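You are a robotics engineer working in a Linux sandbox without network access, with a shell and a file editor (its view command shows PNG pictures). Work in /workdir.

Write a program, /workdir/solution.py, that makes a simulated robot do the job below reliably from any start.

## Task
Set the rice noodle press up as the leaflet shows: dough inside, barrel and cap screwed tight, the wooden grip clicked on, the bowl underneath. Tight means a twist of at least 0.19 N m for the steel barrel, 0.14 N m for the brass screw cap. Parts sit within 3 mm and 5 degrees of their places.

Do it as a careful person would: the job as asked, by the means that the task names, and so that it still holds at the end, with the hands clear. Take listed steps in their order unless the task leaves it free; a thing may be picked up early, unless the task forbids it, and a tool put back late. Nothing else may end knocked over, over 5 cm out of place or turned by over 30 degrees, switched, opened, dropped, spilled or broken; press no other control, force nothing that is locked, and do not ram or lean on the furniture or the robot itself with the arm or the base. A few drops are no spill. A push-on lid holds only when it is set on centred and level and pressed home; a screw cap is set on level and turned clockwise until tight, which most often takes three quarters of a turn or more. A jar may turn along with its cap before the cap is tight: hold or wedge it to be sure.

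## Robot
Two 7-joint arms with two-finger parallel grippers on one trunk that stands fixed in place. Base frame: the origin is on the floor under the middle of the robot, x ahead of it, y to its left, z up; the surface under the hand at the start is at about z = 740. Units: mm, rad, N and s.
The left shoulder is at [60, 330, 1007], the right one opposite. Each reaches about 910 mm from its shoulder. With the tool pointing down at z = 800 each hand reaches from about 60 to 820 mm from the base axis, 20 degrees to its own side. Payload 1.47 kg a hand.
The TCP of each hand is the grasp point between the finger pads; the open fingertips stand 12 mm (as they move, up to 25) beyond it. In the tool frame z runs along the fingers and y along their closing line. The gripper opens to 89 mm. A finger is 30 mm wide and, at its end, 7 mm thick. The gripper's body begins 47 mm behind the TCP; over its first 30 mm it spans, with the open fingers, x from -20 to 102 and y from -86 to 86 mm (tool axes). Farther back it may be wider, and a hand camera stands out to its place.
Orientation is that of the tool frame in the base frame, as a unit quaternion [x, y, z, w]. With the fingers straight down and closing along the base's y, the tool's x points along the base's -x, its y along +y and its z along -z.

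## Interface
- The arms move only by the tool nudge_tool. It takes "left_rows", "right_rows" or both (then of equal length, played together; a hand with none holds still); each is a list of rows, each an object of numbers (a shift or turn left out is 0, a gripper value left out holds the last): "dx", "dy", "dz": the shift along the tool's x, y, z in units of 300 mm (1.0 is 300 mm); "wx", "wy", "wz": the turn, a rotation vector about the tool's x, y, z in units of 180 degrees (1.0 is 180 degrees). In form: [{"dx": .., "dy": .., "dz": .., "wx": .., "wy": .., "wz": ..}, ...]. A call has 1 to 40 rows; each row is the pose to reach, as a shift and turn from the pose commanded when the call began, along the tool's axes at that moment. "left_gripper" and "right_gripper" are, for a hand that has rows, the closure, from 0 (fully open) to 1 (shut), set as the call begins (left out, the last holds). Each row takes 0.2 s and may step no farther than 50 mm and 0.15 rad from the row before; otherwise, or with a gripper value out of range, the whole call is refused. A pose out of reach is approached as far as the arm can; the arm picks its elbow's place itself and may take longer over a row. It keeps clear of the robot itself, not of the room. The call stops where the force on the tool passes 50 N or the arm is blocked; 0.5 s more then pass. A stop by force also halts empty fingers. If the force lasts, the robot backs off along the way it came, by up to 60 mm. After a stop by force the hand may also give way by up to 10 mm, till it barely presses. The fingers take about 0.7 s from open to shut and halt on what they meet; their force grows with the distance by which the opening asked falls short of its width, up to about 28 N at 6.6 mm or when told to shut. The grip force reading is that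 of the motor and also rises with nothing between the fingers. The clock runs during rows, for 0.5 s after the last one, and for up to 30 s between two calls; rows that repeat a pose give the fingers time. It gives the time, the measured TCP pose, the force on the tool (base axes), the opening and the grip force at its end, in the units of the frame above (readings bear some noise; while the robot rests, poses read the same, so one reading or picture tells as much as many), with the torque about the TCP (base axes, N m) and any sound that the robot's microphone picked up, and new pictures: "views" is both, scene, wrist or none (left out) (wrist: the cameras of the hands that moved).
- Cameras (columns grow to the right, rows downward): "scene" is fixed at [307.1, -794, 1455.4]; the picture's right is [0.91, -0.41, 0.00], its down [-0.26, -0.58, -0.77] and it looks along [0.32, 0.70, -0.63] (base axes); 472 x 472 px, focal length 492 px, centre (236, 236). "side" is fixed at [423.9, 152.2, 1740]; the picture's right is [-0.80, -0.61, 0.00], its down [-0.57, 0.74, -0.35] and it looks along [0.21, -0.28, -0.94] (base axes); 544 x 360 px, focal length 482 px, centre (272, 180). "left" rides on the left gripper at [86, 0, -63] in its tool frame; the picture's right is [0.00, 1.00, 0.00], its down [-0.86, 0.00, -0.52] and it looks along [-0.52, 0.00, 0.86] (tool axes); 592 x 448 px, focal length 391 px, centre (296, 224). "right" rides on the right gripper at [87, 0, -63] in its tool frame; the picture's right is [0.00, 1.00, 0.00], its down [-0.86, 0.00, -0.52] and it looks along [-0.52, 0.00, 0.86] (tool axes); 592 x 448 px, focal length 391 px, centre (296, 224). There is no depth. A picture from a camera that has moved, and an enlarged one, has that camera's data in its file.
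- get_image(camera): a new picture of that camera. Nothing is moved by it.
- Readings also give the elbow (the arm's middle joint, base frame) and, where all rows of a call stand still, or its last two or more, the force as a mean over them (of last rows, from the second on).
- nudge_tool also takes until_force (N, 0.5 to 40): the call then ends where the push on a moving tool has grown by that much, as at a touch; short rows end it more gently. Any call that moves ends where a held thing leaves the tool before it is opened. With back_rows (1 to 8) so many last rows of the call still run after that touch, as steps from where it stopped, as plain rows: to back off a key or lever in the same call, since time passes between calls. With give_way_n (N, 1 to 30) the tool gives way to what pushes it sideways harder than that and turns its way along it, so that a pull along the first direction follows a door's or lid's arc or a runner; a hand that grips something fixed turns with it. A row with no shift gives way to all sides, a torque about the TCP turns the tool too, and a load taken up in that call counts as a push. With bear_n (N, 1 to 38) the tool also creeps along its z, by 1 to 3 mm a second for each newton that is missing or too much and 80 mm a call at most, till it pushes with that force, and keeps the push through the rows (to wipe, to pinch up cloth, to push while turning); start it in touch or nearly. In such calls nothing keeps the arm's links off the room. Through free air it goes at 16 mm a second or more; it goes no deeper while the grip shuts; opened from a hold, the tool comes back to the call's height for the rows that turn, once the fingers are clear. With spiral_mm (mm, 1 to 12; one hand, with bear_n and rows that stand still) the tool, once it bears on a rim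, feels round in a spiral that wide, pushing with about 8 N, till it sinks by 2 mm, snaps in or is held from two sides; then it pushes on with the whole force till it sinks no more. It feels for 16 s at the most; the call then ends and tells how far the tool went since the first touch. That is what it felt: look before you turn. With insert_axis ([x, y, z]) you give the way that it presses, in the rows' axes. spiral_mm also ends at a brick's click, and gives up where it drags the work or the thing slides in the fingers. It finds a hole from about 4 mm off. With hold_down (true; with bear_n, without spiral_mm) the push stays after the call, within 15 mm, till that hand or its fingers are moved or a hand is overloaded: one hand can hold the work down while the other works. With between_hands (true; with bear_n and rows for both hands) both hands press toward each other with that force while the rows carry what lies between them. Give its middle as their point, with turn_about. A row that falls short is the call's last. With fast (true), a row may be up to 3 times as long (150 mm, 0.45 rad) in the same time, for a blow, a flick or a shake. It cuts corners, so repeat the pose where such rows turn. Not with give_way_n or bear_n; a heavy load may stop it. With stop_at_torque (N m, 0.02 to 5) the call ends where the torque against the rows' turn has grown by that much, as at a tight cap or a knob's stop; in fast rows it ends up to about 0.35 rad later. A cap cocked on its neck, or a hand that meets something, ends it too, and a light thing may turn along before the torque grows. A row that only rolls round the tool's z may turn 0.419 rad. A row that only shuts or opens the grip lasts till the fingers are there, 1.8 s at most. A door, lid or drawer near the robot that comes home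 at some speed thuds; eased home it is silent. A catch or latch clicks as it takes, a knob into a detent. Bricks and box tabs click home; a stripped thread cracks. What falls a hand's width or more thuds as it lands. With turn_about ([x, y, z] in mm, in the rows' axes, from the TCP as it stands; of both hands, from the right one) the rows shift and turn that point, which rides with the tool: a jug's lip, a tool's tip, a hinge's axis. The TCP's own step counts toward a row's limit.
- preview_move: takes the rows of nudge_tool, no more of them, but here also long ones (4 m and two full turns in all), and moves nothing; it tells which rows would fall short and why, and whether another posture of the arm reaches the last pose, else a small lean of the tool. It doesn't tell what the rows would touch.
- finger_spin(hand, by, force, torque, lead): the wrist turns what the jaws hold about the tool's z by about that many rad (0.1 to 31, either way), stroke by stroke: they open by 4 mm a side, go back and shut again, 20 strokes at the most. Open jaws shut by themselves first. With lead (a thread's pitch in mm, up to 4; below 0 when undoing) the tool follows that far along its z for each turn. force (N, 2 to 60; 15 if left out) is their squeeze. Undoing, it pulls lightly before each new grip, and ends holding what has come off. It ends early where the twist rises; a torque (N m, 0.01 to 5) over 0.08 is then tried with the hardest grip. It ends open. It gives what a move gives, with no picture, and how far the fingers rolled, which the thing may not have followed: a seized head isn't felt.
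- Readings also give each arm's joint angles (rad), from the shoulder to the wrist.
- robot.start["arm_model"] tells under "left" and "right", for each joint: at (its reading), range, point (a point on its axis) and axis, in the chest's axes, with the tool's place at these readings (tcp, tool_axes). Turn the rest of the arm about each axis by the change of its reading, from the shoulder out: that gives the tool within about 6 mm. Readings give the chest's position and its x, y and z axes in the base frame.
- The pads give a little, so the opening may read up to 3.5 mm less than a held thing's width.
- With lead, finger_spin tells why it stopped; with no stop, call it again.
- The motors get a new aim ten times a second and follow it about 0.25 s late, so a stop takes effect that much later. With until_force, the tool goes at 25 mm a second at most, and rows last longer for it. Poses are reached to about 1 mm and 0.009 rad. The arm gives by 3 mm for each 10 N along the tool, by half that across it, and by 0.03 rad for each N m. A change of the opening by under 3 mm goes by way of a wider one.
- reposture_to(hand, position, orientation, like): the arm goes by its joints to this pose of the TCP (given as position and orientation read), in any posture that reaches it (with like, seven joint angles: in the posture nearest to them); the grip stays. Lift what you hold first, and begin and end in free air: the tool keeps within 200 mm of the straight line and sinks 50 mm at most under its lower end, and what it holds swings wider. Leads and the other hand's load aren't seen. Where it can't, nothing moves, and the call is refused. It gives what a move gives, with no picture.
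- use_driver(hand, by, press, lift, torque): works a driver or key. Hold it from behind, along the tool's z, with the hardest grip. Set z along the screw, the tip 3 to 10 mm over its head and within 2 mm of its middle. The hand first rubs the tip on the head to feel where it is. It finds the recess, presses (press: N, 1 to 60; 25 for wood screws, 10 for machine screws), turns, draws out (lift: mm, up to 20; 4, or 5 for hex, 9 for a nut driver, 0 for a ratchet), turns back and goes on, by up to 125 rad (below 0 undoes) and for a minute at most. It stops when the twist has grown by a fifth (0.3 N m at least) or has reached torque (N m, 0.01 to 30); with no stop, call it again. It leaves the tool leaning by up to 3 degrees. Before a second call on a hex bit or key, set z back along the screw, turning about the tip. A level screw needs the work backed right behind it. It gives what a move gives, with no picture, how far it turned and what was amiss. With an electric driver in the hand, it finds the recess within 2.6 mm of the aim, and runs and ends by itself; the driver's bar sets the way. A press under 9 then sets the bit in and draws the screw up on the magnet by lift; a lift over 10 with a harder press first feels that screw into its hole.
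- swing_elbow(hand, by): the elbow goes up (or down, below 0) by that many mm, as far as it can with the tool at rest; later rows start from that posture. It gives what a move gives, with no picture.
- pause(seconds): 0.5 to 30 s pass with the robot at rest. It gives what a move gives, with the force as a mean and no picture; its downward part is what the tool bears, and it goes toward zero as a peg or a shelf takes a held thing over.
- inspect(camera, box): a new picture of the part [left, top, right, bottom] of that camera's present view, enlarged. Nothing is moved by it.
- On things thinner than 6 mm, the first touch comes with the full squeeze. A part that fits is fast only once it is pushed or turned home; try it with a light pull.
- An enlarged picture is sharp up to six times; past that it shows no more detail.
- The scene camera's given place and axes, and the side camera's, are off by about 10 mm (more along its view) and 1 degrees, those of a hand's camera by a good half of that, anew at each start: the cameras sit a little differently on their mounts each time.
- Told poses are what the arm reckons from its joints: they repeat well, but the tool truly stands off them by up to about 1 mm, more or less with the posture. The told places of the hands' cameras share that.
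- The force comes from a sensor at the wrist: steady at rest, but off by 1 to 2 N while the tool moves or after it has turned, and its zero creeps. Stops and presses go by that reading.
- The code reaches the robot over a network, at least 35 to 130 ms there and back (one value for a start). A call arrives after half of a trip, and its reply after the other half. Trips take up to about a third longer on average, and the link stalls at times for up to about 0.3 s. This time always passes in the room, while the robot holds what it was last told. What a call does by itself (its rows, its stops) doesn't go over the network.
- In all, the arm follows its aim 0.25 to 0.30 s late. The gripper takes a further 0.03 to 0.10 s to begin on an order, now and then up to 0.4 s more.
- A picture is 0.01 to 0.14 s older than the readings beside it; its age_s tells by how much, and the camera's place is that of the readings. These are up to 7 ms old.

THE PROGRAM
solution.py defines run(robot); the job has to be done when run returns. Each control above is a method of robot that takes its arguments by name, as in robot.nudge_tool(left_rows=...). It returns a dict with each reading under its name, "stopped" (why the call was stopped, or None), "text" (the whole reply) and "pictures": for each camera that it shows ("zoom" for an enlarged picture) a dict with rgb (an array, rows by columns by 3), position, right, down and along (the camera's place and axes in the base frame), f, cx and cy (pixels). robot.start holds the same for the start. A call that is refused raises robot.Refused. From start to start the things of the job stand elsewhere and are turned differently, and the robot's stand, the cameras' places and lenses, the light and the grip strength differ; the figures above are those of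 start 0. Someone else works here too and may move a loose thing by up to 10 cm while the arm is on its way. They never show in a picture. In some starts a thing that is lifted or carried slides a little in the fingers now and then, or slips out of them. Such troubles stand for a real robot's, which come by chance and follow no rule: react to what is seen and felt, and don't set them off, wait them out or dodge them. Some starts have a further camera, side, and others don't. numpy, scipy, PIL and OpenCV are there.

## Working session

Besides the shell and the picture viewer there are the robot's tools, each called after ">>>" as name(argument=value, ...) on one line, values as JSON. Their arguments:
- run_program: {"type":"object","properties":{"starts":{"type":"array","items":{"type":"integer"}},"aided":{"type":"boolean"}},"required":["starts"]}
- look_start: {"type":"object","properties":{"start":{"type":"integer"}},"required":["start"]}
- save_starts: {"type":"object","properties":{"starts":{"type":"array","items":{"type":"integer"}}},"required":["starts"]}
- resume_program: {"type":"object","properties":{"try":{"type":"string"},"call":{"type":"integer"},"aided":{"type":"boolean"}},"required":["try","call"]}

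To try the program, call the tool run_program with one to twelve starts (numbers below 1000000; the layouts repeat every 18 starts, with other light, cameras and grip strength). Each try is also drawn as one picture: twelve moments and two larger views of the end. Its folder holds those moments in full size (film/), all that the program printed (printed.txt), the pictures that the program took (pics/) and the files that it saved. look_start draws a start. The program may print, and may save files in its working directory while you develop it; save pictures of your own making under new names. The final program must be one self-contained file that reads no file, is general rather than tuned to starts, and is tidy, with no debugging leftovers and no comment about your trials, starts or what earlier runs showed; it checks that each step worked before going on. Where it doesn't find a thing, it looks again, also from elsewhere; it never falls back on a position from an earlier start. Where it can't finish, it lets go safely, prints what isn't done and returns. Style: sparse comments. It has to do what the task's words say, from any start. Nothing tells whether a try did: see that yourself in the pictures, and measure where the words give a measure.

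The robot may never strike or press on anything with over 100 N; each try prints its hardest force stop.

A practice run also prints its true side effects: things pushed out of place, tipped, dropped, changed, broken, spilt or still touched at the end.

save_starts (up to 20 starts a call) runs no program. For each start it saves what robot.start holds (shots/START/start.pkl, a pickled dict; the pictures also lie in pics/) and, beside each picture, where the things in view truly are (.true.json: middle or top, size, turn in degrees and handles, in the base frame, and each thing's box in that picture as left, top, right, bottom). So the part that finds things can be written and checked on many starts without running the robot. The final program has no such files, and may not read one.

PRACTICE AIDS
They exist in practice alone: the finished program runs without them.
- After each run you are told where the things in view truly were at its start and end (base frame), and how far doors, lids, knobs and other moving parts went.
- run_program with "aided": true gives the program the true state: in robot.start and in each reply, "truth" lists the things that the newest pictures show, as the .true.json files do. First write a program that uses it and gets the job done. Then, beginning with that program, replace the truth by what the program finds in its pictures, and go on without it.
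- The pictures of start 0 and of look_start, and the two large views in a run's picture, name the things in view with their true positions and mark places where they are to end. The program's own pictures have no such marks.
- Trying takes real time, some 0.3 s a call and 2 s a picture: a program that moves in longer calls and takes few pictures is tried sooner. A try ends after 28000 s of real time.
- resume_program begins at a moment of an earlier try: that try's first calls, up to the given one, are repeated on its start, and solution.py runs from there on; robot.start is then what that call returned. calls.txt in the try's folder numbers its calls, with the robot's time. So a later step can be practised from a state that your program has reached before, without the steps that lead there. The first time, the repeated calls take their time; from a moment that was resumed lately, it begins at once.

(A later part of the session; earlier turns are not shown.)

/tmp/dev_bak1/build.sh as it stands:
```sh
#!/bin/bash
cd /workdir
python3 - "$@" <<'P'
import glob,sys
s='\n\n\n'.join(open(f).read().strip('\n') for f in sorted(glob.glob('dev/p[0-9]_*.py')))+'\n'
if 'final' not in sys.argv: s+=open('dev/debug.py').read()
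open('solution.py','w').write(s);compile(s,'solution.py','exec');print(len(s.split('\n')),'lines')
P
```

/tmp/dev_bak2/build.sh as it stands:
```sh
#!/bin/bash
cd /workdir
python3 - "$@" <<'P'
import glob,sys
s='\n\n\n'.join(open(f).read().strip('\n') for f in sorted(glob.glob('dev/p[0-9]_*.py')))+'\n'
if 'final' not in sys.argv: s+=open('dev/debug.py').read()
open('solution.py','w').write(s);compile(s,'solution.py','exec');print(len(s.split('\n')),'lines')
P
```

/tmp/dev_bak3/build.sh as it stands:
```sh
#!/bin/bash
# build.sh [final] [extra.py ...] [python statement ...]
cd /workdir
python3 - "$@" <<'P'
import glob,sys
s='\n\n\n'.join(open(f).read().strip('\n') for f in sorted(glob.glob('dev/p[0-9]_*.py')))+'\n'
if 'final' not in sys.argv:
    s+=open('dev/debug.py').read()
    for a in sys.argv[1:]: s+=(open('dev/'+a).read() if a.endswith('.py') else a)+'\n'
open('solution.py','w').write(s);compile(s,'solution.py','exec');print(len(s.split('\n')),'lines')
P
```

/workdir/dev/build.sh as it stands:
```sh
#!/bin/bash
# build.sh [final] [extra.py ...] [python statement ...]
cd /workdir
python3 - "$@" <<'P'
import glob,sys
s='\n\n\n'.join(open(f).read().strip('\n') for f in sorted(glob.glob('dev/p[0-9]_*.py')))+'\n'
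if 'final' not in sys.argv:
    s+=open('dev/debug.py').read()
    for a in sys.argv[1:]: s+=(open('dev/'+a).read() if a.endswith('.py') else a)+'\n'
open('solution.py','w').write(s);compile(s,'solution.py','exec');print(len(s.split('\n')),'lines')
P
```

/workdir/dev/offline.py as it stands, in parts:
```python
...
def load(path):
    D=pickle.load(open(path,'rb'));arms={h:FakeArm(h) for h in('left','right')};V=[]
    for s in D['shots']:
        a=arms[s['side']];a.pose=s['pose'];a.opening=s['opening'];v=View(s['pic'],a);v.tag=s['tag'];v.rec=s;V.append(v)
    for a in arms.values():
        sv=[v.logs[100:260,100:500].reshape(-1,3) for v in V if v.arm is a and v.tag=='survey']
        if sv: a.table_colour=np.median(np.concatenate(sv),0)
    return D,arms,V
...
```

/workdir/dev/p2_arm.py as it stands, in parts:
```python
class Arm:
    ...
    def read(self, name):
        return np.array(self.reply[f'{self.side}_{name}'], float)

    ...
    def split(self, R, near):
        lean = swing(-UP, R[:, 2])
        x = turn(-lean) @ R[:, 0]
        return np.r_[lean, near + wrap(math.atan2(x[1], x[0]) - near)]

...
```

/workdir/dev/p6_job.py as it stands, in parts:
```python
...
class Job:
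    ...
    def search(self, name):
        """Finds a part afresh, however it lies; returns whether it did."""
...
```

View /workdir/view/a.png

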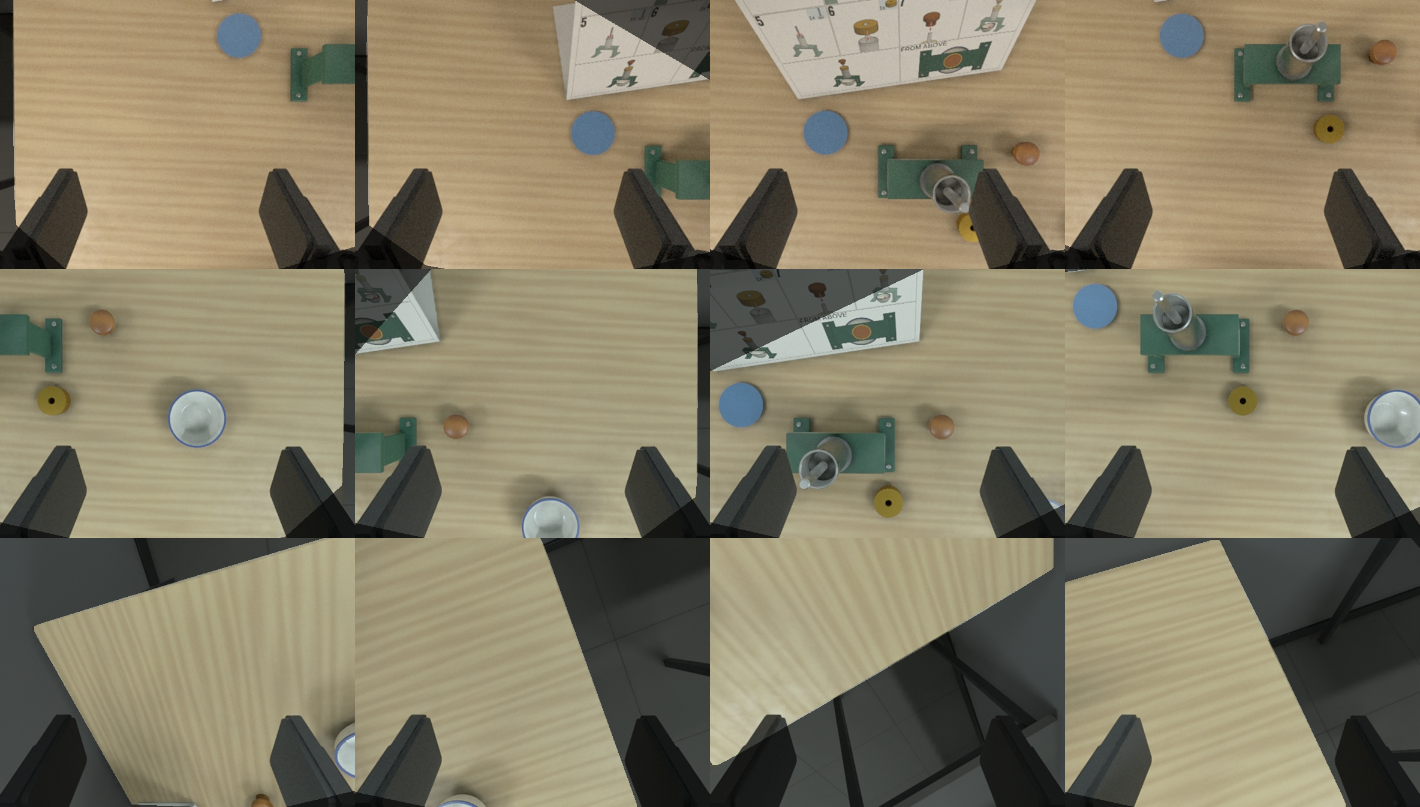

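```bash
cd /workdir; dev/build.sh; cat > dev/sum.py <<'E'
import sys,glob,re
# usage: sum.py run  -> the unusual lines of each log
for d in sorted(glob.glob('/workdir/runs/%s_*'%sys.argv[1]),key=lambda p:int(p.split('start')[1])):
    print('==',d.split('/')[-1],open(d+'/printed.txt').read().strip()[-300:])
    for l in open(d+'/log.txt'):
        if re.search(r'  ! |REFUSED|spiral|INJECT|< staging|< examine|False|heard|thud|pop|Traceback|Error|left the tool',l): print(re.sub(r'\s+',' ',l)[:int(sys.argv[2]) if len(sys.argv)>2 else 150])
E
```

```text
1610 lines
```

>>> run_program(starts=[2,5,8,12,14,15,4,10], aided=true)

```text
start 2: the program ran to its end; ended at 585 s after 236 calls; force stops 0; side effects: none; picture: runs/023_start2/film.png
truly, at the start (base frame, mm): brass noodle disc middle [461.0, 244.0, 748.0], turned 25.0 degrees; roll of rice dough middle [642.0, 142.0, 758.0], turned -178.0 degrees; press plunger middle [524.0, -118.0, 782.0], turned -159.0 degrees; blue-rimmed rice bowl middle [624.0, -447.0, 763.0], turned -151.0 degrees; steel barrel middle [691.0, 334.0, 787.0], turned 164.0 degrees; brass screw cap middle [596.0, -263.0, 750.0], turned -106.0 degrees; wooden palm grip middle [917.0, -286.0, 759.0], turned -123.0 degrees; blue dough plate middle [638.0, 228.0, 742.0], turned -99.0 degrees
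truly, at the end (base frame, mm): brass noodle disc middle [650.0, 0.0, 833.0], turned 3.0 degrees; roll of rice dough middle [653.0, 0.0, 863.0], turned -126.0 degrees; press plunger middle [651.0, 1.0, 928.0], turned -149.0 degrees; blue-rimmed rice bowl middle [648.0, 0.0, 763.0], turned -128.0 degrees; steel barrel middle [650.0, 0.0, 873.0], turned 124.0 degrees; brass screw cap middle [650.0, 0.0, 919.0], turned -76.0 degrees; wooden palm grip middle [651.0, 1.0, 978.0], turned -92.0 degrees
t 585 calls 236

start 5: the program ran to its end; ended at 622 s after 233 calls; force stops 0; side effects: none; picture: runs/023_start5/film.png
truly, at the start (base frame, mm): brass noodle disc middle [582.0, 225.0, 748.0], turned 52.0 degrees; roll of rice dough middle [751.0, 111.0, 762.0], turned -161.0 degrees; press plunger middle [711.0, 19.0, 782.0], turned 146.0 degrees; blue-rimmed rice bowl middle [506.0, -373.0, 763.0], turned -175.0 degrees; steel barrel middle [696.0, 339.0, 787.0], turned 20.0 degrees; brass screw cap middle [539.0, -90.0, 750.0], turned 177.0 degrees; wooden palm grip middle [689.0, -192.0, 759.0], turned 129.0 degrees; blue dough plate middle [730.0, 210.0, 742.0], turned -90.0 degrees
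truly, at the end (base frame, mm): brass noodle disc middle [651.0, 0.0, 833.0], turned 34.0 degrees; roll of rice dough middle [648.0, 0.0, 863.0], turned 169.0 degrees; press plunger middle [651.0, 0.0, 928.0], turned -154.0 degrees; blue-rimmed rice bowl middle [649.0, 1.0, 763.0], turned -162.0 degrees; steel barrel middle [650.0, 0.0, 873.0], turned -10.0 degrees; brass screw cap middle [650.0, 0.0, 919.0], turned -174.0 degrees; wooden palm grip middle [651.0, 0.0, 978.0], turned 159.0 degrees
Not done: bowl (no hand can get at the bowl).
t 622 calls 233

start 8: the program ran to its end; ended at 1464 s after 530 calls; force stops 0; side effects: none; picture: runs/023_start8/film.png
truly, at the start (base frame, mm): brass noodle disc middle [749.0, 332.0, 748.0], turned -84.0 degrees; roll of rice dough middle [449.0, 480.0, 762.0], turned -111.0 degrees; press plunger middle [807.0, 58.0, 782.0], turned 71.0 degrees; blue-rimmed rice bowl middle [573.0, -87.0, 763.0], turned -176.0 degrees; steel barrel middle [585.0, 311.0, 787.0], turned -159.0 degrees; brass screw cap middle [598.0, 96.0, 750.0], turned 76.0 degrees; wooden palm grip middle [769.0, 178.0, 759.0], turned 171.0 degrees
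truly, at the end (base frame, mm): brass noodle disc middle [676.0, 337.0, 748.0], turned -82.0 degrees; roll of rice dough middle [449.0, 480.0, 762.0], turned -111.0 degrees; press plunger middle [807.0, 58.0, 782.0], turned 71.0 degrees; blue-rimmed rice bowl middle [573.0, -87.0, 763.0], turned -176.0 degrees; steel barrel middle [585.0, 311.0, 787.0], turned -159.0 degrees; brass screw cap middle [598.0, 96.0, 750.0], turned 76.0 degrees; wooden palm grip middle [769.0, 178.0, 759.0], turned 171.0 degrees
Not done: disc, barrel, dough, plunger, cap, grip, bowl (the disc is not in sight).
t 1464 calls 530

start 12: the program ran to its end; ended at 485 s after 192 calls; force stops 0; side effects: none; picture: runs/023_start12/film.png
truly, at the start (base frame, mm): brass noodle disc middle [621.0, 256.0, 748.0], turned -165.0 degrees; roll of rice dough middle [557.0, 183.0, 762.0], turned 120.0 degrees; press plunger middle [747.0, 46.0, 782.0], turned 77.0 degrees; blue-rimmed rice bowl middle [743.0, -359.0, 763.0], turned -160.0 degrees; steel barrel middle [503.0, 329.0, 787.0], turned -76.0 degrees; brass screw cap middle [740.0, -194.0, 750.0], turned 157.0 degrees; wooden palm grip middle [487.0, -302.0, 759.0], turned -118.0 degrees
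truly, at the end (base frame, mm): brass noodle disc middle [650.0, 0.0, 833.0], turned 175.0 degrees; roll of rice dough middle [650.0, -1.0, 863.0], turned 102.0 degrees; press plunger middle [650.0, 1.0, 928.0], turned 97.0 degrees; blue-rimmed rice bowl middle [649.0, 0.0, 763.0], turned -131.0 degrees; steel barrel middle [650.0, 0.0, 873.0], turned -107.0 degrees; brass screw cap middle [650.0, 0.0, 919.0], turned -173.0 degrees; wooden palm grip middle [650.0, 1.0, 978.0], turned -68.0 degrees
t 485 calls 192

start 14: the program ran to its end; ended at 577 s after 234 calls; force stops 0; side effects: none; picture: runs/023_start14/film.png
truly, at the start (base frame, mm): brass noodle disc middle [602.0, 168.0, 748.0], turned -140.0 degrees; roll of rice dough middle [472.0, 272.0, 762.0], turned -133.0 degrees; press plunger middle [503.0, 70.0, 782.0], turned -81.0 degrees; blue-rimmed rice bowl middle [532.0, -268.0, 763.0], turned -140.0 degrees; steel barrel middle [755.0, 26.0, 787.0], turned -116.0 degrees; brass screw cap middle [514.0, -31.0, 750.0], turned -69.0 degrees; wooden palm grip middle [714.0, -195.0, 759.0], turned 151.0 degrees; blue dough plate middle [730.0, 210.0, 742.0], turned -90.0 degrees
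truly, at the end (base frame, mm): brass noodle disc middle [650.0, 0.0, 833.0], turned -154.0 degrees; press plunger middle [651.0, 0.0, 928.0], turned -83.0 degrees; blue-rimmed rice bowl middle [649.0, 1.0, 763.0], turned -132.0 degrees; steel barrel middle [650.0, 0.0, 873.0], turned -136.0 degrees; brass screw cap middle [650.0, 0.0, 919.0], turned -79.0 degrees; wooden palm grip middle [651.0, 0.0, 978.0], turned 179.0 degrees
t 578 calls 234

start 15: the program ran to its end; ended at 575 s after 242 calls; force stops 0; side effects: none; picture: runs/023_start15/film.png
truly, at the start (base frame, mm): brass noodle disc middle [607.0, 299.0, 748.0], turned -79.0 degrees; roll of rice dough middle [603.0, 191.0, 766.0], turned 56.0 degrees; press plunger middle [763.0, -122.0, 782.0], turned -2.0 degrees; blue-rimmed rice bowl middle [662.0, -362.0, 763.0], turned 47.0 degrees; steel barrel middle [495.0, 218.0, 787.0], turned -20.0 degrees; brass screw cap middle [740.0, 17.0, 750.0], turned 87.0 degrees; wooden palm grip middle [522.0, 59.0, 759.0], turned 138.0 degrees; blue dough plate middle [656.0, 177.0, 742.0], turned -92.0 degrees
truly, at the end (base frame, mm): brass noodle disc middle [650.0, 1.0, 833.0], turned -108.0 degrees; roll of rice dough middle [651.0, -1.0, 863.0], turned 27.0 degrees; press plunger middle [651.0, 0.0, 928.0], turned 19.0 degrees; blue-rimmed rice bowl middle [650.0, -1.0, 763.0], turned 57.0 degrees; steel barrel middle [650.0, 0.0, 873.0], turned -40.0 degrees; brass screw cap middle [650.0, 0.0, 919.0], turned 40.0 degrees; wooden palm grip middle [651.0, 0.0, 978.0], turned 138.0 degrees
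t 575 calls 242

start 4: the program ran to its end; ended at 606 s after 218 calls; force stops 0; side effects: none; picture: runs/023_start4/film.png
truly, at the start (base frame, mm): brass noodle disc middle [754.0, 9.0, 748.0], turned 159.0 degrees; roll of rice dough middle [736.0, -77.0, 762.0], turned 82.0 degrees; press plunger middle [704.0, -304.0, 782.0], turned 88.0 degrees; blue-rimmed rice bowl middle [774.0, -421.0, 763.0], turned 125.0 degrees; steel barrel middle [661.0, 216.0, 787.0], turned 179.0 degrees; brass screw cap middle [547.0, -321.0, 750.0], turned -87.0 degrees; wooden palm grip middle [766.0, -228.0, 759.0], turned -96.0 degrees
truly, at the end (base frame, mm): brass noodle disc middle [650.0, -99.0, 833.0], turned 119.0 degrees; roll of rice dough middle [651.0, -101.0, 863.0], turned 103.0 degrees; press plunger middle [650.0, -101.0, 928.0], turned 121.0 degrees; blue-rimmed rice bowl middle [649.0, -100.0, 763.0], turned 156.0 degrees; steel barrel middle [650.0, -100.0, 873.0], turned 139.0 degrees; brass screw cap middle [650.0, -100.0, 919.0], turned -67.0 degrees; wooden palm grip middle [650.0, -101.0, 978.0], turned -86.0 degrees
t 606 calls 218

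start 10: the program ran to its end; ended at 746 s after 262 calls; force stops 0; side effects: none; picture: runs/023_start10/film.png
truly, at the start (base frame, mm): brass noodle disc middle [790.0, 177.0, 748.0], turned 77.0 degrees; roll of rice dough middle [704.0, 54.0, 762.0], turned -3.0 degrees; press plunger middle [546.0, -103.0, 782.0], turned 17.0 degrees; blue-rimmed rice bowl middle [535.0, -346.0, 763.0], turned 160.0 degrees; steel barrel middle [555.0, 184.0, 787.0], turned -159.0 degrees; brass screw cap middle [741.0, -89.0, 750.0], turned -91.0 degrees; wooden palm grip middle [670.0, -272.0, 759.0], turned -51.0 degrees; blue dough plate middle [730.0, 260.0, 742.0], turned -90.0 degrees
truly, at the end (base frame, mm): brass noodle disc middle [649.0, 50.0, 833.0], turned 56.0 degrees; roll of rice dough middle [653.0, 50.0, 863.0], turned 11.0 degrees; press plunger middle [650.0, 51.0, 928.0], turned 37.0 degrees; blue-rimmed rice bowl middle [650.0, 51.0, 763.0], turned 176.0 degrees; steel barrel middle [650.0, 50.0, 873.0], turned -169.0 degrees; brass screw cap middle [650.0, 50.0, 919.0], turned -28.0 degrees; wooden palm grip middle [650.0, 51.0, 978.0], turned -21.0 degrees
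Not done: bowl (no hand can get at the bowl).
t 746 calls 262
```

```bash
cd /workdir; python3 dev/sum.py 023 170 | head -120
```

```text
== 023_start2 t 585 calls 236
 38 98.5 < examine dough[639.5 163.8 758.9]^89 s0.97 m63 | err [-1.6 -0.7 1.2] tilt 90 age 0 
 38 98.5 < staging plan(L hold(dough -0.72 o51) yaw -1.5 cost 3.8 -> dough[500. 120. 740.]^0 s0.00 m0) 
 51 139.4 < staging plan(R hold(grip 0.96 o63) yaw 0.3 cost 6.2 -> grip[ 660. -180. 740.]^0 s0.00 m0) 
== 023_start4 t 606 calls 218
 41 110.7 < examine dough[735.8 -78. 740.5]^0 s0.95 m77 | err [-0.2 -1. 1. ] tilt 0 age 0 
 41 110.7 < staging plan(R hold(dough 0.18 o51) yaw 0.2 cost 0.2 -> dough[ 520. -100. 740.]^0 s0.00 m0) 
 139 388.1 spiral ['the right tool went since the first touch: [0.8, -1.7, -1.0]'] 
== 023_start5 Not done: bowl (no hand can get at the bowl).
t 622 calls 233
 38 98.5 < examine dough[751.8 112.7 740.2]^0 s0.95 m62 | err [0.8 1.7 0.7] tilt 0 age 0 
 50 132.7 stop: row 10 (left hand): the held thing left the tool [551.3, 89.5, 853.8] [1.2, 0.0, 2.0] 0.0 
 50 132.7 ! insert the left arm was stopped on its way 
 50 132.7 ! fit_part the left arm was stopped on its way 
 61 155.1 < examine disc[562.5 186.2 740. ]^0 s0.93 m76 | err [0.5 1.2 0. ] tilt 0 age 0 
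 69 181.6 < examine disc[562.7 186.4 740.2]^0 s1.00 m86 | err [0.7 1.4 0.2] tilt 0 age 0 
 223 563.4 ! place_bowl the bowl is not under the outlet 
 232 586.9 < examine bowl[660.5 3. 817.4]^164 s0.74 m36 | err [ 5.1 1. 31.8] tilt 0 age 0 
 232 586.9 ! ready no hand can get at the bowl 
 232 586.9 ! place_bowl no hand can get at the bowl 
 232 586.9 ! ready no hand can get at the bowl 
 232 586.9 ! place_bowl no hand can get at the bowl 
 232 586.9 ! ready no hand can get at the bowl 
 232 586.9 ! place_bowl no hand can get at the bowl 
 232 586.9 ! ready no hand can get at the bowl 
 232 586.9 ! place_bowl no hand can get at the bowl 
== 023_start8 Not done: disc, barrel, dough, plunger, cap, grip, bowl (the disc is not in sight).
t 1464 calls 530
 39 93.8 < examine dough[448.7 479.7 740.6]^0 s0.73 m49 | err [-0.3 -0.3 1.1] tilt 0 age 0 
 41 105.3 ! pick the disc is not where it was 
 41 105.3 ! fit_part the disc is not where it was 
 50 125.1 < examine disc[676.6 336.4 740.4]^0 s0.99 m58 | err [ 0.6 -0.6 0.4] tilt 0 age 0 
 58 149.7 < examine disc[676.3 336.1 740.4]^0 s0.88 m30 | err [ 0.3 -0.9 0.4] tilt 0 age 0 
 84 207.1 < examine disc[676. 336.6 739.8]^0 s0.89 m31 | err [-0. -0.4 -0.2] tilt 0 age 0 
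 92 232.2 < examine disc[676.7 337.2 743.5]^5 s1.00 m30 | err [ 0.1 -0.3 3.4] tilt 0 age 0 
 100 256.9 < examine disc[676.1 336.2 740.2]^0 s0.87 m27 | err [ 0.1 -0.8 0.2] tilt 0 age 0 
 108 281.5 < examine disc[769.9 177.1 760.7]^11 s0.22 m16 | err [ 93. -158.7 20.6] tilt 0 age 0 
 116 306.9 < examine disc[676.4 336.3 740.3]^0 s1.00 m33 | err [ 0.4 -0.7 0.3] tilt 0 age 0 
 124 330.4 < examine disc[676.4 336. 740.3]^0 s0.87 m29 | err [ 0.4 -1. 0.3] tilt 0 age 0 
 132 353.8 < examine disc[770.1 175.5 758.8]^12 s0.24 m15 | err [ 93. -160.2 18.6] tilt 0 age 0 
 140 379.9 < examine disc[676.4 336.2 740. ]^0 s1.00 m30 | err [ 0.4 -0.8 0. ] tilt 0 age 0 
 148 402.8 < examine disc[675.5 335.8 738.3]^0 s1.00 m25 | err [-0.5 -1.2 -1.7] tilt 0 age 0 
 148 402.8 < search False 
 152 415.3 < seated False 
 179 472.1 < examine disc[676. 336.6 740. ]^0 s0.89 m31 | err [ 0. -0.4 0. ] tilt 0 age 0 
 187 496.6 < examine disc[676.4 337. 742.4]^0 s1.00 m30 | err [0.4 0. 2.4] tilt 0 age 0 
 195 520.5 < examine disc[676.1 336.3 740.1]^0 s0.87 m28 | err [ 0.1 -0.7 0.1] tilt 0 age 0 
 203 543.7 < examine disc[770. 176.1 758.7]^11 s0.23 m16 | err [ 93. -159.7 18.6] tilt 0 age 0 
 211 567.8 < examine disc[676.6 336.3 740.6]^0 s1.00 m31 | err [ 0.6 -0.7 0.6] tilt 0 age 0 
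 219 590.1 < examine disc[676.3 335.8 740.1]^0 s0.87 m28 | err [ 0.3 -1.2 0.1] tilt 0 age 0 
 227 612.7 < examine disc[770.1 176.1 759.8]^13 s0.23 m15 | err [ 92.8 -159.7 19.6] tilt 0 age 0 
 235 637.0 < examine disc[676.5 335.9 740.2]^0 s1.00 m31 | err [ 0.5 -1.1 0.2] tilt 0 age 0 
 243 659.7 < examine disc[676.2 335.6 740.1]^0 s0.87 m27 | err [ 0.2 -1.4 0.1] tilt 0 age 0 
 243 659.7 < search False 
 243 659.7 ! ready the disc is not in sight 
 243 659.7 ! fit_part the disc is not in sight 
 247 672.3 < seated False 
 274 728.7 < examine disc[676.1 336.4 740.1]^0 s0.89 m32 | err [ 0.1 -0.6 0.1] tilt 0 age 0 
 282 753.1 < examine disc[676.4 336.6 743.8]^0 s1.00 m30 | err [ 0.4 -0.4 3.8] tilt 0 age 0 
 290 777.8 < examine disc[676.1 336.3 739.5]^0 s0.87 m27 | err [ 0.1 -0.7 -0.5] tilt 0 age 0 
 298 801.7 < examine disc[766.7 178.3 765. ]^13 s0.24 m16 | err [ 90.6 -156.8 24.8] tilt 0 age 0 
 306 825.8 < examine disc[676.7 336.2 740.4]^0 s1.00 m34 | err [ 0.7 -0.8 0.4] tilt 0 age 0 
 314 850.2 < examine disc[676. 335.8 740.1]^0 s0.87 m28 | err [ 0. -1.2 0.1] tilt 0 age 0 
 322 873.6 < examine disc[770.4 175.5 759.2]^13 s0.23 m15 | err [ 93. -160.3 19. ] tilt 0 age 0 
 330 899.0 < examine disc[673.5 340.5 741.2]^38 s0.96 m28 | err [ 0.1 -0.7 -0.5] tilt 0 age 0 
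 338 921.3 < examine disc[674.5 335.4 739.2]^10 s0.87 m28 | err [-0.2 -1.4 -0.9] tilt 0 age 0 
 338 921.3 < search False 
 338 921.3 ! ready the disc is not in sight 
 338 921.3 ! fit_part the disc is not in sight 
 342 933.7 < seated False 
 369 990.3 < examine disc[676.2 336.7 740.5]^0 s0.89 m31 | err [ 0.2 -0.3 0.5] tilt 0 age 0 
 377 1015.2 < examine disc[676.4 336.4 743.4]^0 s1.00 m30 | err [ 0.4 -0.6 3.4] tilt 0 age 0 
 385 1041.9 < examine disc[676.1 336.1 739.8]^0 s0.87 m27 | err [ 0.1 -0.9 -0.2] tilt 0 age 0 
 393 1065.8 < examine disc[768.6 177.4 761.4]^14 s0.24 m16 | err [ 92.4 -157.7 21.2] tilt 0 age 0 
 401 1090.5 < examine disc[676.8 336.1 740.7]^0 s1.00 m33 | err [ 0.8 -0.9 0.7] tilt 0 age 0 
 409 1113.2 < examine disc[676.4 336.1 740.8]^0 s0.88 m29 | err [ 0.4 -0.9 0.8] tilt 0 age 0 
 417 1135.8 < examine disc[770.6 175.2 758.8]^13 s0.21 m15 | err [ 93.2 -160.7 18.6] tilt 0 age 0 
 425 1161.0 < examine disc[673.9 340.3 743.5]^42 s0.95 m25 | err [ 0.8 -1.2 1.4] tilt 0 age 0 
 433 1183.8 < examine disc[676.1 335.8 739.8]^0 s0.87 m27 | err [ 0.1 -1.2 -0.2] tilt 0 age 0 
 433 1183.8 < search False 
 433 1183.8 ! ready the disc is not in sight 
 433 1183.8 ! fit_part the disc is not in sight 
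 437 1196.5 < seated False 
 464 1253.1 < examine disc[676. 336.4 739.4]^0 s0.89 m31 | err [ 0. -0.6 -0.6] tilt 0 age 0 
 472 1277.6 < examine disc[676.4 336.6 741.8]^0 s1.00 m30 | err [ 0.4 -0.4 1.8] tilt 0 age 0 
 480 1302.2 < examine disc[676.1 336.3 739.9]^0 s0.87 m27 | err [ 0.1 -0.7 -0.1] tilt 0 age 0 
 488 1325.7 < examine disc[768.3 177.9 763.3]^17 s0.26 m16 | err [ 92.1 -156.8 22.9] tilt 0 age 0 
 496 1352.3 < examine disc[676.5 336.3 740.4]^0 s1.00 m34 | err [ 0.5 -0.7 0.4] tilt 0 age 0 
 504 1375.8 < examine disc[676.5 336. 740.3]^0 s0.88 m30 | err [ 0.5 -1. 0.3] tilt 0 age 0 
 512 1401.3 < examine disc[769.9 175.8 759.8]^12 s0.24 m16 | err [ 92.7 -160. 19.6] tilt 0 age 0 
 520 1427.8 < examine disc[672.2 340.1 744.1]^47 s0.96 m28 | err [ 0.7 -0.8 1.6] tilt 0 age 0 
 528 1451.0 < examine disc[676. 335.9 739.6]^0 s0.87 m27 | err [-0. -1.1 -0.4] tilt 0 age 0 
 528 1451.0 < search False 
 528 1451.0 ! ready the disc is not in sight 
 528 1451.0 ! fit_part the disc is not in sight 
== 023_start10 Not done: bowl (no hand can get at the bowl).
t 746 calls 262
 39 97.7 < examine dough[703.8 54.2 741. ]^0 s0.92 m49 | err [-0.2 0.2 1.5] tilt 0 age 0 
 39 97.7 < staging plan(L hold(dough 0.00 o51) yaw 0.0 cost 6.9 -> dough[520. 60. 740.]^0 s0.00 m0) 
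 43 120.5 ! pick the dough is not where it was 
 43 120.5 ! ready the dough is not where it was 
 52 141.6 < examine dough[754.1 20.7 741.6]^0 s0.93 m65 | err [ 0.1 -0.3 2.1] tilt 0 age 0 
 60 167.8 < examine dough[754.4 20.7 741.5]^0 s0.95 m73 | err [ 0.4 -0.3 2. ] tilt 0 age 0 
 224 614.5 ! place_bowl the bowl is not under the outlet 
 233 637.7 < examine bowl[660.8 51.5 820.6]^166 s0.62 m26 | err [ 5.3 -0.2 34.8] tilt 0 age 0 
 261 710.7 < examine bowl[662.7 50.1 815.4]^163 s0.63 m34 | err [ 6. -0.5 29.9] tilt 0 age 0 
 261 710.7 ! ready no hand can get at the bowl 
 261 710.7 ! place_bowl no hand can get at the bowl 
 261 710.7 ! ready no hand can get at the bowl 
 261 710.7 ! place_bowl no hand can get at the bowl 
 261 710.7 ! ready no hand can get at the bowl 
 261 710.7 ! place_bowl no hand can get at the bowl 
 261 710.7 ! ready no hand can get at the bowl 
 261 710.7 ! place_bowl no hand can get at the bowl 
== 023_start12 t 485 calls 192
 38 94.4 < examine dough[556.4 183.2 741.5]^0 s0.80 m47 | err [-0.6 0.2 2. ] tilt 0 age 0 
== 023_start14 t 578 calls 234
 38 95.3 < examine dough[470.9 272.5 740.9]^0 s0.80 m57 | err [-1.1 0.5 1.4] tilt 0 age 0 
 40 107.0 ! pick the disc is not where it was 
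 40 107.0 ! fit_part the disc is not where it was 
```

```bash
cd /workdir; sed -n '/> place_bowl/,$p' runs/023_start5/log.txt | cut -c1-200 | head -40;  sed -n '/> place_bowl/,$p' runs/023_start10/log.txt | cut -c1-200 | head -40; head -30 runs/023_start8/log.txt | cut -c1-220
```

```text
 180  489.1  > place_bowl bowl
 180  489.1    > ready bowl
 180  489.1    > pick plan(R hold(bowl -0.00 o30) yaw -1.7 cost 1.2 -> bowl[520.8   1.8 740. ]^0 s0.00 m0)
 183  496.8      fit verify bowl s=0.86 m=128 foot [ 506.3 -372.   740. ] d [0.3 0.  0. ] da 0.000 lean 0.0 | err [0.3 1.  0.5] prior [0.  1.  0.5] tilt 0
 187  502.3    > set_down R [521.4 -49.1 795.4] R
 189  509.4      stop: row 11 (right hand): touch  [522.2, -49.4, 798.2] [0.1, -0.3, -0.7] 6.5
 192  512.2      fit verify bowl s=0.88 m=131 foot [523.1  -1.  740. ] d [ 1.5 -2.4  0. ] da 0.000 lean 0.0 | err [0.1 1.  0.5] prior [-1.4  3.5  0.5] tilt 0
 192  512.2    > slide_bowl
 195  517.2      fit verify bowl s=1.00 m=177 foot [524.3  -1.6 740. ] d [ 1.2 -0.6  0. ] da 0.000 lean 0.0 | err [1.3 0.4 0.5] prior [0.1 1.  0.5] tilt 0
 200  527.2      fit slide_bowl bowl s=0.71 m=57 foot [593.3  -0.9 740. ] d [ 2.8 -1.2  0. ] da 0.000 lean 0.0 | err [ 1.3 -0.9  0.5] prior [-1.5  0.4  0.5] tilt 0
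 206  535.6      fit slide_bowl bowl s=0.66 m=52 foot [641.9   0.1 740. ] d [ 3.4 -0.3  0. ] da 0.000 lean 0.0 | err [1.9 0.1 0.5] prior [-1.5  0.4  0.5] tilt 0
 211  541.3      fit slide_bowl bowl s=0.68 m=49 foot [647.2   0.4 740. ] d [-0.3  0.   0. ] da 0.000 lean 0.0 | err [ 1.2 -0.6  0.5] prior [ 1.5 -0.6  0.5] tilt 0
 217  547.9      fit slide_bowl bowl s=0.70 m=49 foot [650.3   0.7 740. ] d [-0.2  0.3  0. ] da 0.000 lean 0.0 | err [ 1.3 -0.3  0.5] prior [ 1.5 -0.6  0.5] tilt 0
 223  563.4    fit place_bowl bowl s=0.00 m=0 foot [650.3   0.7 740. ] d [0. 0. 0.] da 0.000 lean 0.0 | err [ 1.3 -0.3  0.5] prior [ 1.3 -0.3  0.5] tilt 0
 223  563.4  ! place_bowl the bowl is not under the outlet
 223  563.4  > place_bowl bowl
 223  563.4    > search bowl
 223  563.4      > examine bowl [650.3   0.7 763.5]
 232  586.9      < examine bowl[660.5   3.  817.4]^164 s0.74 m36 | err [ 5.1  1.  31.8] tilt 0 age 0
 232  586.9    < search True 
 232  586.9    > ready bowl
 232  586.9      > staging bowl[660.5   3.  817.4]^164 s0.74 m36
 232  586.9    ! ready no hand can get at the bowl
 232  586.9  ! place_bowl no hand can get at the bowl
 232  586.9  > place_bowl bowl
 232  586.9    > ready bowl
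 232  586.9      > staging bowl[660.5   3.  817.4]^164 s0.74 m36
 232  586.9    ! ready no hand can get at the bowl
 232  586.9  ! place_bowl no hand can get at the bowl
 232  586.9  > place_bowl bowl
 232  586.9    > ready bowl
 232  586.9      > staging bowl[660.5   3.  817.4]^164 s0.74 m36
 232  586.9    ! ready no hand can get at the bowl
 232  586.9  ! place_bowl no hand can get at the bowl
 232  586.9  > place_bowl bowl
 232  586.9    > ready bowl
 232  586.9      > staging bowl[660.5   3.  817.4]^164 s0.74 m36
 232  586.9    ! ready no hand can get at the bowl
 232  586.9  ! place_bowl no hand can get at the bowl
 232  586.9  > withdraw
 178  532.4  > place_bowl bowl
 178  532.4    > ready bowl
 178  532.4    > pick plan(R hold(bowl -0.00 o30) yaw -1.7 cost 1.6 -> bowl[520.1  50.4 740. ]^0 s0.00 m0)
 181  540.0      fit verify bowl s=0.81 m=115 foot [ 534.8 -344.8  740. ] d [-0.6  1.2  0. ] da 0.000 lean 0.0 | err [-0.2  1.2  0.5] prior [0.4 0.  0.5] tilt 0
 185  545.5    > set_down R [520.8  -0.7 795.4] R
 187  552.6      stop: row 11 (right hand): touch  [520.9, -1.1, 798.6] [0.4, 0.3, -0.4] 6.0
 190  555.3      fit verify bowl s=0.82 m=106 foot [521.4  47.7 740. ] d [ 0.9 -2.6  0. ] da 0.000 lean 0.0 | err [-0.6  0.7  0.5] prior [-1.5  3.3  0.5] tilt 0
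 190  555.3    > slide_bowl
 193  565.6      fit verify bowl s=0.99 m=166 foot [523.  47. 740.] d [ 1.6 -0.6  0. ] da 0.000 lean 0.0 | err [1.  0.  0.5] prior [-0.6  0.7  0.5] tilt 0
 198  575.5      fit slide_bowl bowl s=0.67 m=49 foot [591.   50.9 740. ] d [0.9 0.5 0. ] da 0.000 lean 0.0 | err [1.  0.9 0.5] prior [0.1 0.4 0.5] tilt 0
 202  581.6      fit slide_bowl bowl s=0.60 m=44 foot [639.   50.9 740. ] d [0.9 0.5 0. ] da 0.000 lean 0.0 | err [1.  0.9 0.5] prior [0.1 0.4 0.5] tilt 0
 207  587.0      fit slide_bowl bowl s=0.68 m=45 foot [647.2  49.6 740. ] d [ 0.2 -0.8  0. ] da 0.000 lean 0.0 | err [1.2 0.6 0.5] prior [1.1 1.4 0.5] tilt 0
 213  593.3      fit slide_bowl bowl s=0.74 m=42 foot [651.3  51.  740. ] d [1.2 0.6 0. ] da 0.000 lean 0.0 | err [1.3 0.  0.5] prior [ 0.1 -0.6  0.5] tilt 0
 218  598.4      fit slide_bowl bowl s=0.73 m=42 foot [651.2  50.4 740. ] d [1.1 0.  0. ] da 0.000 lean 0.0 | err [ 1.2 -0.6  0.5] prior [ 0.1 -0.6  0.5] tilt 0
 224  614.5    fit place_bowl bowl s=0.00 m=0 foot [651.2  50.4 740. ] d [0. 0. 0.] da 0.000 lean 0.0 | err [ 1.2 -0.6  0.5] prior [ 1.2 -0.6  0.5] tilt 0
 224  614.5  ! place_bowl the bowl is not under the outlet
 224  614.5  > place_bowl bowl
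 224  614.5    > search bowl
 224  614.5      > examine bowl [651.2  50.4 763.5]
 233  637.7      < examine bowl[660.8  51.5 820.6]^166 s0.62 m26 | err [ 5.3 -0.2 34.8] tilt 0 age 0
 251  679.5      > examine bowl [650.6  51.2 763.5]
 253  689.4        reposture [-0.623, -0.735, 0.087, 2.449, 0.087, 1.223, -0.127] None
 261  710.7      < examine bowl[662.7  50.1 815.4]^163 s0.63 m34 | err [ 6.  -0.5 29.9] tilt 0 age 0
 261  710.7    < search True 
 261  710.7    > ready bowl
 261  710.7      > staging bowl[662.7  50.1 815.4]^163 s0.63 m34
 261  710.7    ! ready no hand can get at the bowl
 261  710.7  ! place_bowl no hand can get at the bowl
 261  710.7  > place_bowl bowl
 261  710.7    > ready bowl
 261  710.7      > staging bowl[662.7  50.1 815.4]^163 s0.63 m34
 261  710.7    ! ready no hand can get at the bowl
 261  710.7  ! place_bowl no hand can get at the bowl
 261  710.7  > place_bowl bowl
 261  710.7    > ready bowl
 261  710.7      > staging bowl[662.7  50.1 815.4]^163 s0.63 m34
 261  710.7    ! ready no hand can get at the bowl
 261  710.7  ! place_bowl no hand can get at the bowl
 261  710.7  > place_bowl bowl
 261  710.7    > ready bowl
   0    0.0  > survey
  31   74.3  plate[729.4 510.6 740. ]^0 s1.00 m16 bowl[571.2 -86.  740. ]^0 s0.94 m100 cap[596.8  96.  740. ]^0 s0.99 m74 disc[748.6 331.4 740. ]^0 s1.00 m50 grip[768.1 178.5 740. ]^0 s0.99 m47 barrel[585.4 311.2 740. ]^
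  31   74.3  left [649.61 300.26   0.  ] [ 0.43 -2.78  6.43 -0.    0.   -0.01]
  31   74.3  right [648.84 299.67  -0.  ] [ 5.5  -3.16 -6.44 -0.   -0.    0.  ]
  31   74.3  > ready dough
  31   74.3    > search dough
  31   74.3      > examine dough [447.5 480.4 762.5]
  39   93.8      < examine dough[448.7 479.7 740.6]^0 s0.73 m49 | err [-0.3 -0.3  1.1] tilt 0 age 0
  39   93.8    < search True 
  39   93.8  > ready plunger
  39   93.8  > ready cap
  39   93.8  > ready grip
  39   93.8  > fit_part disc
  39   93.8    > ready disc
  39   93.8    > pick plan(L hold(disc 0.08 o57) yaw 0.0 cost 0.0 -> disc[649.6 300.3 849. ]^0 s0.00 m0)
  41  105.3      fit verify disc s=0.00 m=-22 foot [741.4 333.6 740. ] d [-7.2  2.2  0. ] da 0.000 lean 0.0 | err [65.4 -3.4  0. ] prior [72.6 -5.6  0. ] tilt 0
  41  105.3    ! pick the disc is not where it was
  41  105.3  ! fit_part the disc is not where it was
  41  105.3  > fit_part disc
  41  105.3    > ready disc
  41  105.3      > search disc
  41  105.3        > examine disc [748.6 331.4 748. ]
  50  125.1        < examine disc[676.6 336.4 740.4]^0 s0.99 m58 | err [ 0.6 -0.6  0.4] tilt 0 age 0
  50  125.1        > examine disc [676.6 336.4 748.4]
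  58  149.7        < examine disc[676.3 336.1 740.4]^0 s0.88 m30 | err [ 0.3 -0.9  0.4] tilt 0 age 0
  75  182.1        > examine disc [684. 336. 750.]
  84  207.1        < examine disc[676.  336.6 739.8]^0 s0.89 m31 | err [-0.  -0.4 -0.2] tilt 0 age 0
  84  207.1        > examine disc [708. 336. 930.]
  92  232.2        < examine disc[676.7 337.2 743.5]^5 s1.00 m30 | err [ 0.1 -0.3  3.4] tilt 0 age 0
  92  232.2        > examine disc [676.1 336.7 751.4]
```

```bash
cd /workdir; python3 dev/sum.py 023 170 | sed -n '/start14/,$p'; cat > /tmp/t10.py <<'E'
import pickle,glob,numpy as np
for path in sorted(glob.glob('runs/02[13]_*/rec.pkl')+glob.glob('runs/01[6-9]_*/rec.pkl')):
    try: r=pickle.load(open(path,'rb'))
    except Exception: continue
    out=[]
    for v in r['views']:
        t=v['truth'].get('dough')
        if t and t['centre'][2]>850 and v['stand'] is not None:
            y0=round(v['stand'][1]/50)*50
            e='(%d,%d,%d t%d)'%(t['centre'][0]-650,t['centre'][1]-y0,t['centre'][2],t['tilt'])
            if not out or out[-1][1]!=e: out.append((v['n'],e))
    print(path[5:-8],' '.join('%d:%s'%o for o in out))
E
python3 /tmp/t10.py; grep -A12 '> fit_part dough' runs/023_start10/log.txt | cut -c1-200; grep -A12 '> fit_part dough' runs/023_start2/log.txt | cut -c1-200
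```

```text
== 023_start14 t 578 calls 234
 38 95.3 < examine dough[470.9 272.5 740.9]^0 s0.80 m57 | err [-1.1 0.5 1.4] tilt 0 age 0 
 40 107.0 ! pick the disc is not where it was 
 40 107.0 ! fit_part the disc is not where it was 
 49 126.2 < examine disc[630. 264. 741.]^0 s1.00 m90 | err [-1. 0. 1.] tilt 0 age 0 
 57 151.0 < examine disc[630. 264. 740.2]^0 s1.00 m89 | err [-1. 0. 0.2] tilt 0 age 0 
 102 283.3 stop: row 11 (left hand): the held thing left the tool [566.0, 122.3, 924.5] [-0.6, -1.2, 1.3] 0.0 
 102 283.3 ! insert the left arm was stopped on its way 
 102 283.3 ! fit_part the left arm was stopped on its way 
 112 303.6 < examine dough[510.1 214.5 740.6]^0 s0.71 m43 | err [-0.9 0.5 1.1] tilt 0 age 0 
 120 326.6 < examine dough[510.4 214.5 740.9]^0 s0.81 m57 | err [-0.6 0.5 1.4] tilt 0 age 0 
== 023_start15 t 575 calls 242
 38 95.5 < examine dough[607.9 189.5 744.8]^15 s0.92 m73 | err [-0.7 -0.4 0.6] tilt 14 age 0 
 38 95.5 < staging plan(L hold(dough 0.00 o51) yaw -0.2 cost 0.1 -> dough[500. 360. 740.]^0 s0.00 m0) 
 51 121.1 < staging plan(L hold(cap 0.18 o73) yaw -0.3 cost 7.8 -> cap[480. -80. 740.]^0 s0.00 m0) 
 106 269.3 ! pick the dough is not where it was 
 106 269.3 ! fit_part the dough is not where it was 
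 115 289.3 < examine dough[560. 315.9 740.6]^0 s0.91 m64 | err [ 0. -0.1 1.1] tilt 0 age 0 
 123 313.1 < examine dough[559.9 316.1 741.2]^0 s0.85 m56 | err [-0.1 0.1 1.7] tilt 0 age 0 
016_start0 90:(0,-1,959 t0) 93:(1,0,918 t0) 96:(1,0,863 t0)
016_start1 84:(1,1,960 t1) 89:(1,0,919 t1) 92:(1,0,863 t0) 157:(0,0,863 t0)
016_start2 
016_start3 90:(1,0,958 t0) 95:(1,1,920 t0) 98:(2,1,863 t0) 120:(2,1,864 t0) 123:(2,1,863 t0)
016_start4 102:(0,1,960 t0) 107:(0,1,917 t0) 110:(0,0,863 t0)
016_start5 
017_start10 109:(1,0,960 t0) 112:(1,1,918 t0) 115:(0,-1,863 t0)
017_start11 89:(0,1,959 t0) 94:(1,1,917 t0) 97:(1,1,863 t0)
017_start2 140:(0,0,959 t180) 143:(0,0,919 t180) 146:(-2,3,863 t180) 205:(-2,2,863 t180)
017_start5 
017_start7 86:(0,1,960 t0) 90:(0,1,917 t0) 93:(-3,0,863 t0)
017_start8 
017_start9 92:(1,1,960 t0) 97:(2,1,916 t0) 100:(2,1,863 t0)
018_start13 104:(0,0,960 t0) 107:(0,0,921 t0) 110:(0,-3,863 t0)
018_start16 95:(1,-1,959 t0) 100:(0,-1,919 t0) 103:(2,2,863 t0)
018_start17 90:(0,0,960 t0) 94:(0,1,919 t0) 97:(0,1,863 t0)
018_start6 107:(1,0,960 t0) 110:(0,2,919 t0) 113:(1,-1,863 t0) 173:(2,-1,864 t0) 176:(2,-1,863 t0)
019_start0 
019_start1 
019_start11 
019_start12 
019_start14 
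019_start4 
019_start7 
019_start9 
021_start12 89:(1,0,959 t0) 94:(1,-1,920 t0) 97:(0,-2,863 t0)
021_start14 116:(0,1,960 t0) 119:(1,1,919 t0) 122:(0,0,863 t0) 178:(1,0,863 t0)
021_start15 119:(0,-1,960 t1) 123:(0,0,919 t0) 126:(1,4,863 t0) 183:(1,3,863 t0)
021_start2 268:(1,1,960 t180) 271:(1,1,918 t180) 274:(2,-2,863 t180)
021_start5 123:(1,0,960 t0) 127:(1,0,919 t0) 130:(0,-1,863 t0) 150:(-2,-2,864 t1) 155:(-2,-2,863 t0)
021_start8 92:(0,0,960 t0) 97:(-1,-1,916 t0) 100:(0,-1,863 t0) 188:(1,-2,863 t0)
023_start10 114:(1,1,959 t0) 117:(1,1,921 t0) 122:(3,0,863 t0)
023_start12 89:(1,-1,959 t0) 93:(1,-1,919 t0) 97:(0,-1,863 t0)
023_start14 129:(0,0,957 t0) 133:(0,0,917 t0) 137:(1,0,863 t0) 194:(1,1,863 t0)
023_start15 134:(0,0,959 t0) 137:(0,1,919 t0) 141:(1,-1,863 t0)
023_start2 121:(0,-1,959 t180) 126:(1,1,919 t180) 130:(3,0,863 t180)
023_start4 115:(1,1,958 t0) 120:(1,0,916 t0) 124:(1,0,863 t0) 140:(1,-1,864 t1) 147:(0,-1,863 t0) 178:(1,-1,863 t0)
023_start5 116:(0,0,959 t0) 121:(1,0,919 t0) 125:(-2,-1,863 t0) 183:(-2,0,863 t0)
023_start8 
 102  308.3  > fit_part dough
 102  308.3    > ready dough
 102  308.3    > pick plan(R hold(dough 0.32 o51) yaw 0.7 cost 6.6 -> dough[650.1  50.4 937. ]^0 s0.00 m0)
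 106  321.0      fit verify dough s=0.96 m=53 foot [753.5  20.  740. ] d [-0.9 -0.6  0. ] da 0.000 lean 0.0 | err [-0.5 -1.   0.5] prior [ 0.4 -0.3  0.5] tilt 0
 111  326.3      fit verify dough s=0.96 m=46 foot [753.9  19.8 740. ] d [ 0.4 -0.2  0. ] da 0.000 lean 0.0 | err [-0.1 -1.2  0.5] prior [-0.5 -1.   0.5] tilt 0
 112  327.7    > insert R 0.87
 114  330.9      fit regauge dough s=0.63 m=36 foot [650.2  50.5 936.8] d [0. 0. 0.] da 0.000 lean 0.4 | err [-0.7 -0.4  0.3] prior [-0.7 -0.4  0.3] tilt 0
 117  336.8      fit regauge dough s=0.42 m=25 foot [650.4  50.2 898.4] d [ 0.   0.  -0.2] da 0.000 lean 0.3 | err [-0.5 -0.9 -0.1] prior [-0.5 -0.9  0. ] tilt 0
 118  337.9    > seated dough
 122  349.2    < seated True 
 122  349.2  > fit_part plunger
 122  349.2    > ready plunger
 122  349.2    > pick plan(R hold(plunger 0.32 o27) yaw 0.5 cost 0.6 -> plunger[650.1  50.4 937. ]^0 s0.00 m0)
 109  308.8  > fit_part dough
 109  308.8    > ready dough
 109  308.8    > pick plan(L hold(dough 0.24 o51) yaw -0.5 cost 0.3 -> dough[648.9  -0.2 937. ]^0 s0.00 m0)
 112  314.1      fit verify dough s=0.78 m=42 foot [499.  120.1 740. ] d [3.1 0.9 0. ] da 0.000 lean 0.0 | err [-1.   0.1  0.5] prior [-4.1 -0.9  0.5] tilt 180
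 118  320.7      fit verify dough s=0.74 m=32 foot [498.9 119.9 740. ] d [-0.1 -0.2  0. ] da 0.000 lean 0.0 | err [-1.1 -0.1  0.5] prior [-1.   0.1  0.5] tilt 180
 119  321.9    > insert L -0.70
 121  325.7      fit regauge dough s=0.58 m=24 foot [648.4  -1.1 936.8] d [0. 0. 0.] da 0.000 lean 0.3 | err [-1.7 -0.2  0.3] prior [-1.7 -0.2  0.3] tilt 180
 126  334.0      fit regauge dough s=0.43 m=24 foot [649.1   0.4 896.4] d [0.  0.  0.3] da 0.000 lean 0.3 | err [-1.9 -0.7 -0.1] prior [-1.9 -0.7 -0.4] tilt 180
 127  335.3    > seated dough
 130  338.6    < seated True 
 130  338.6  > fit_part plunger
 130  338.6    > ready plunger
 130  338.6    > pick plan(R hold(plunger 0.24 o27) yaw 0.5 cost 0.3 -> plunger[648.9  -0.2 937. ]^0 s0.00 m0)
```

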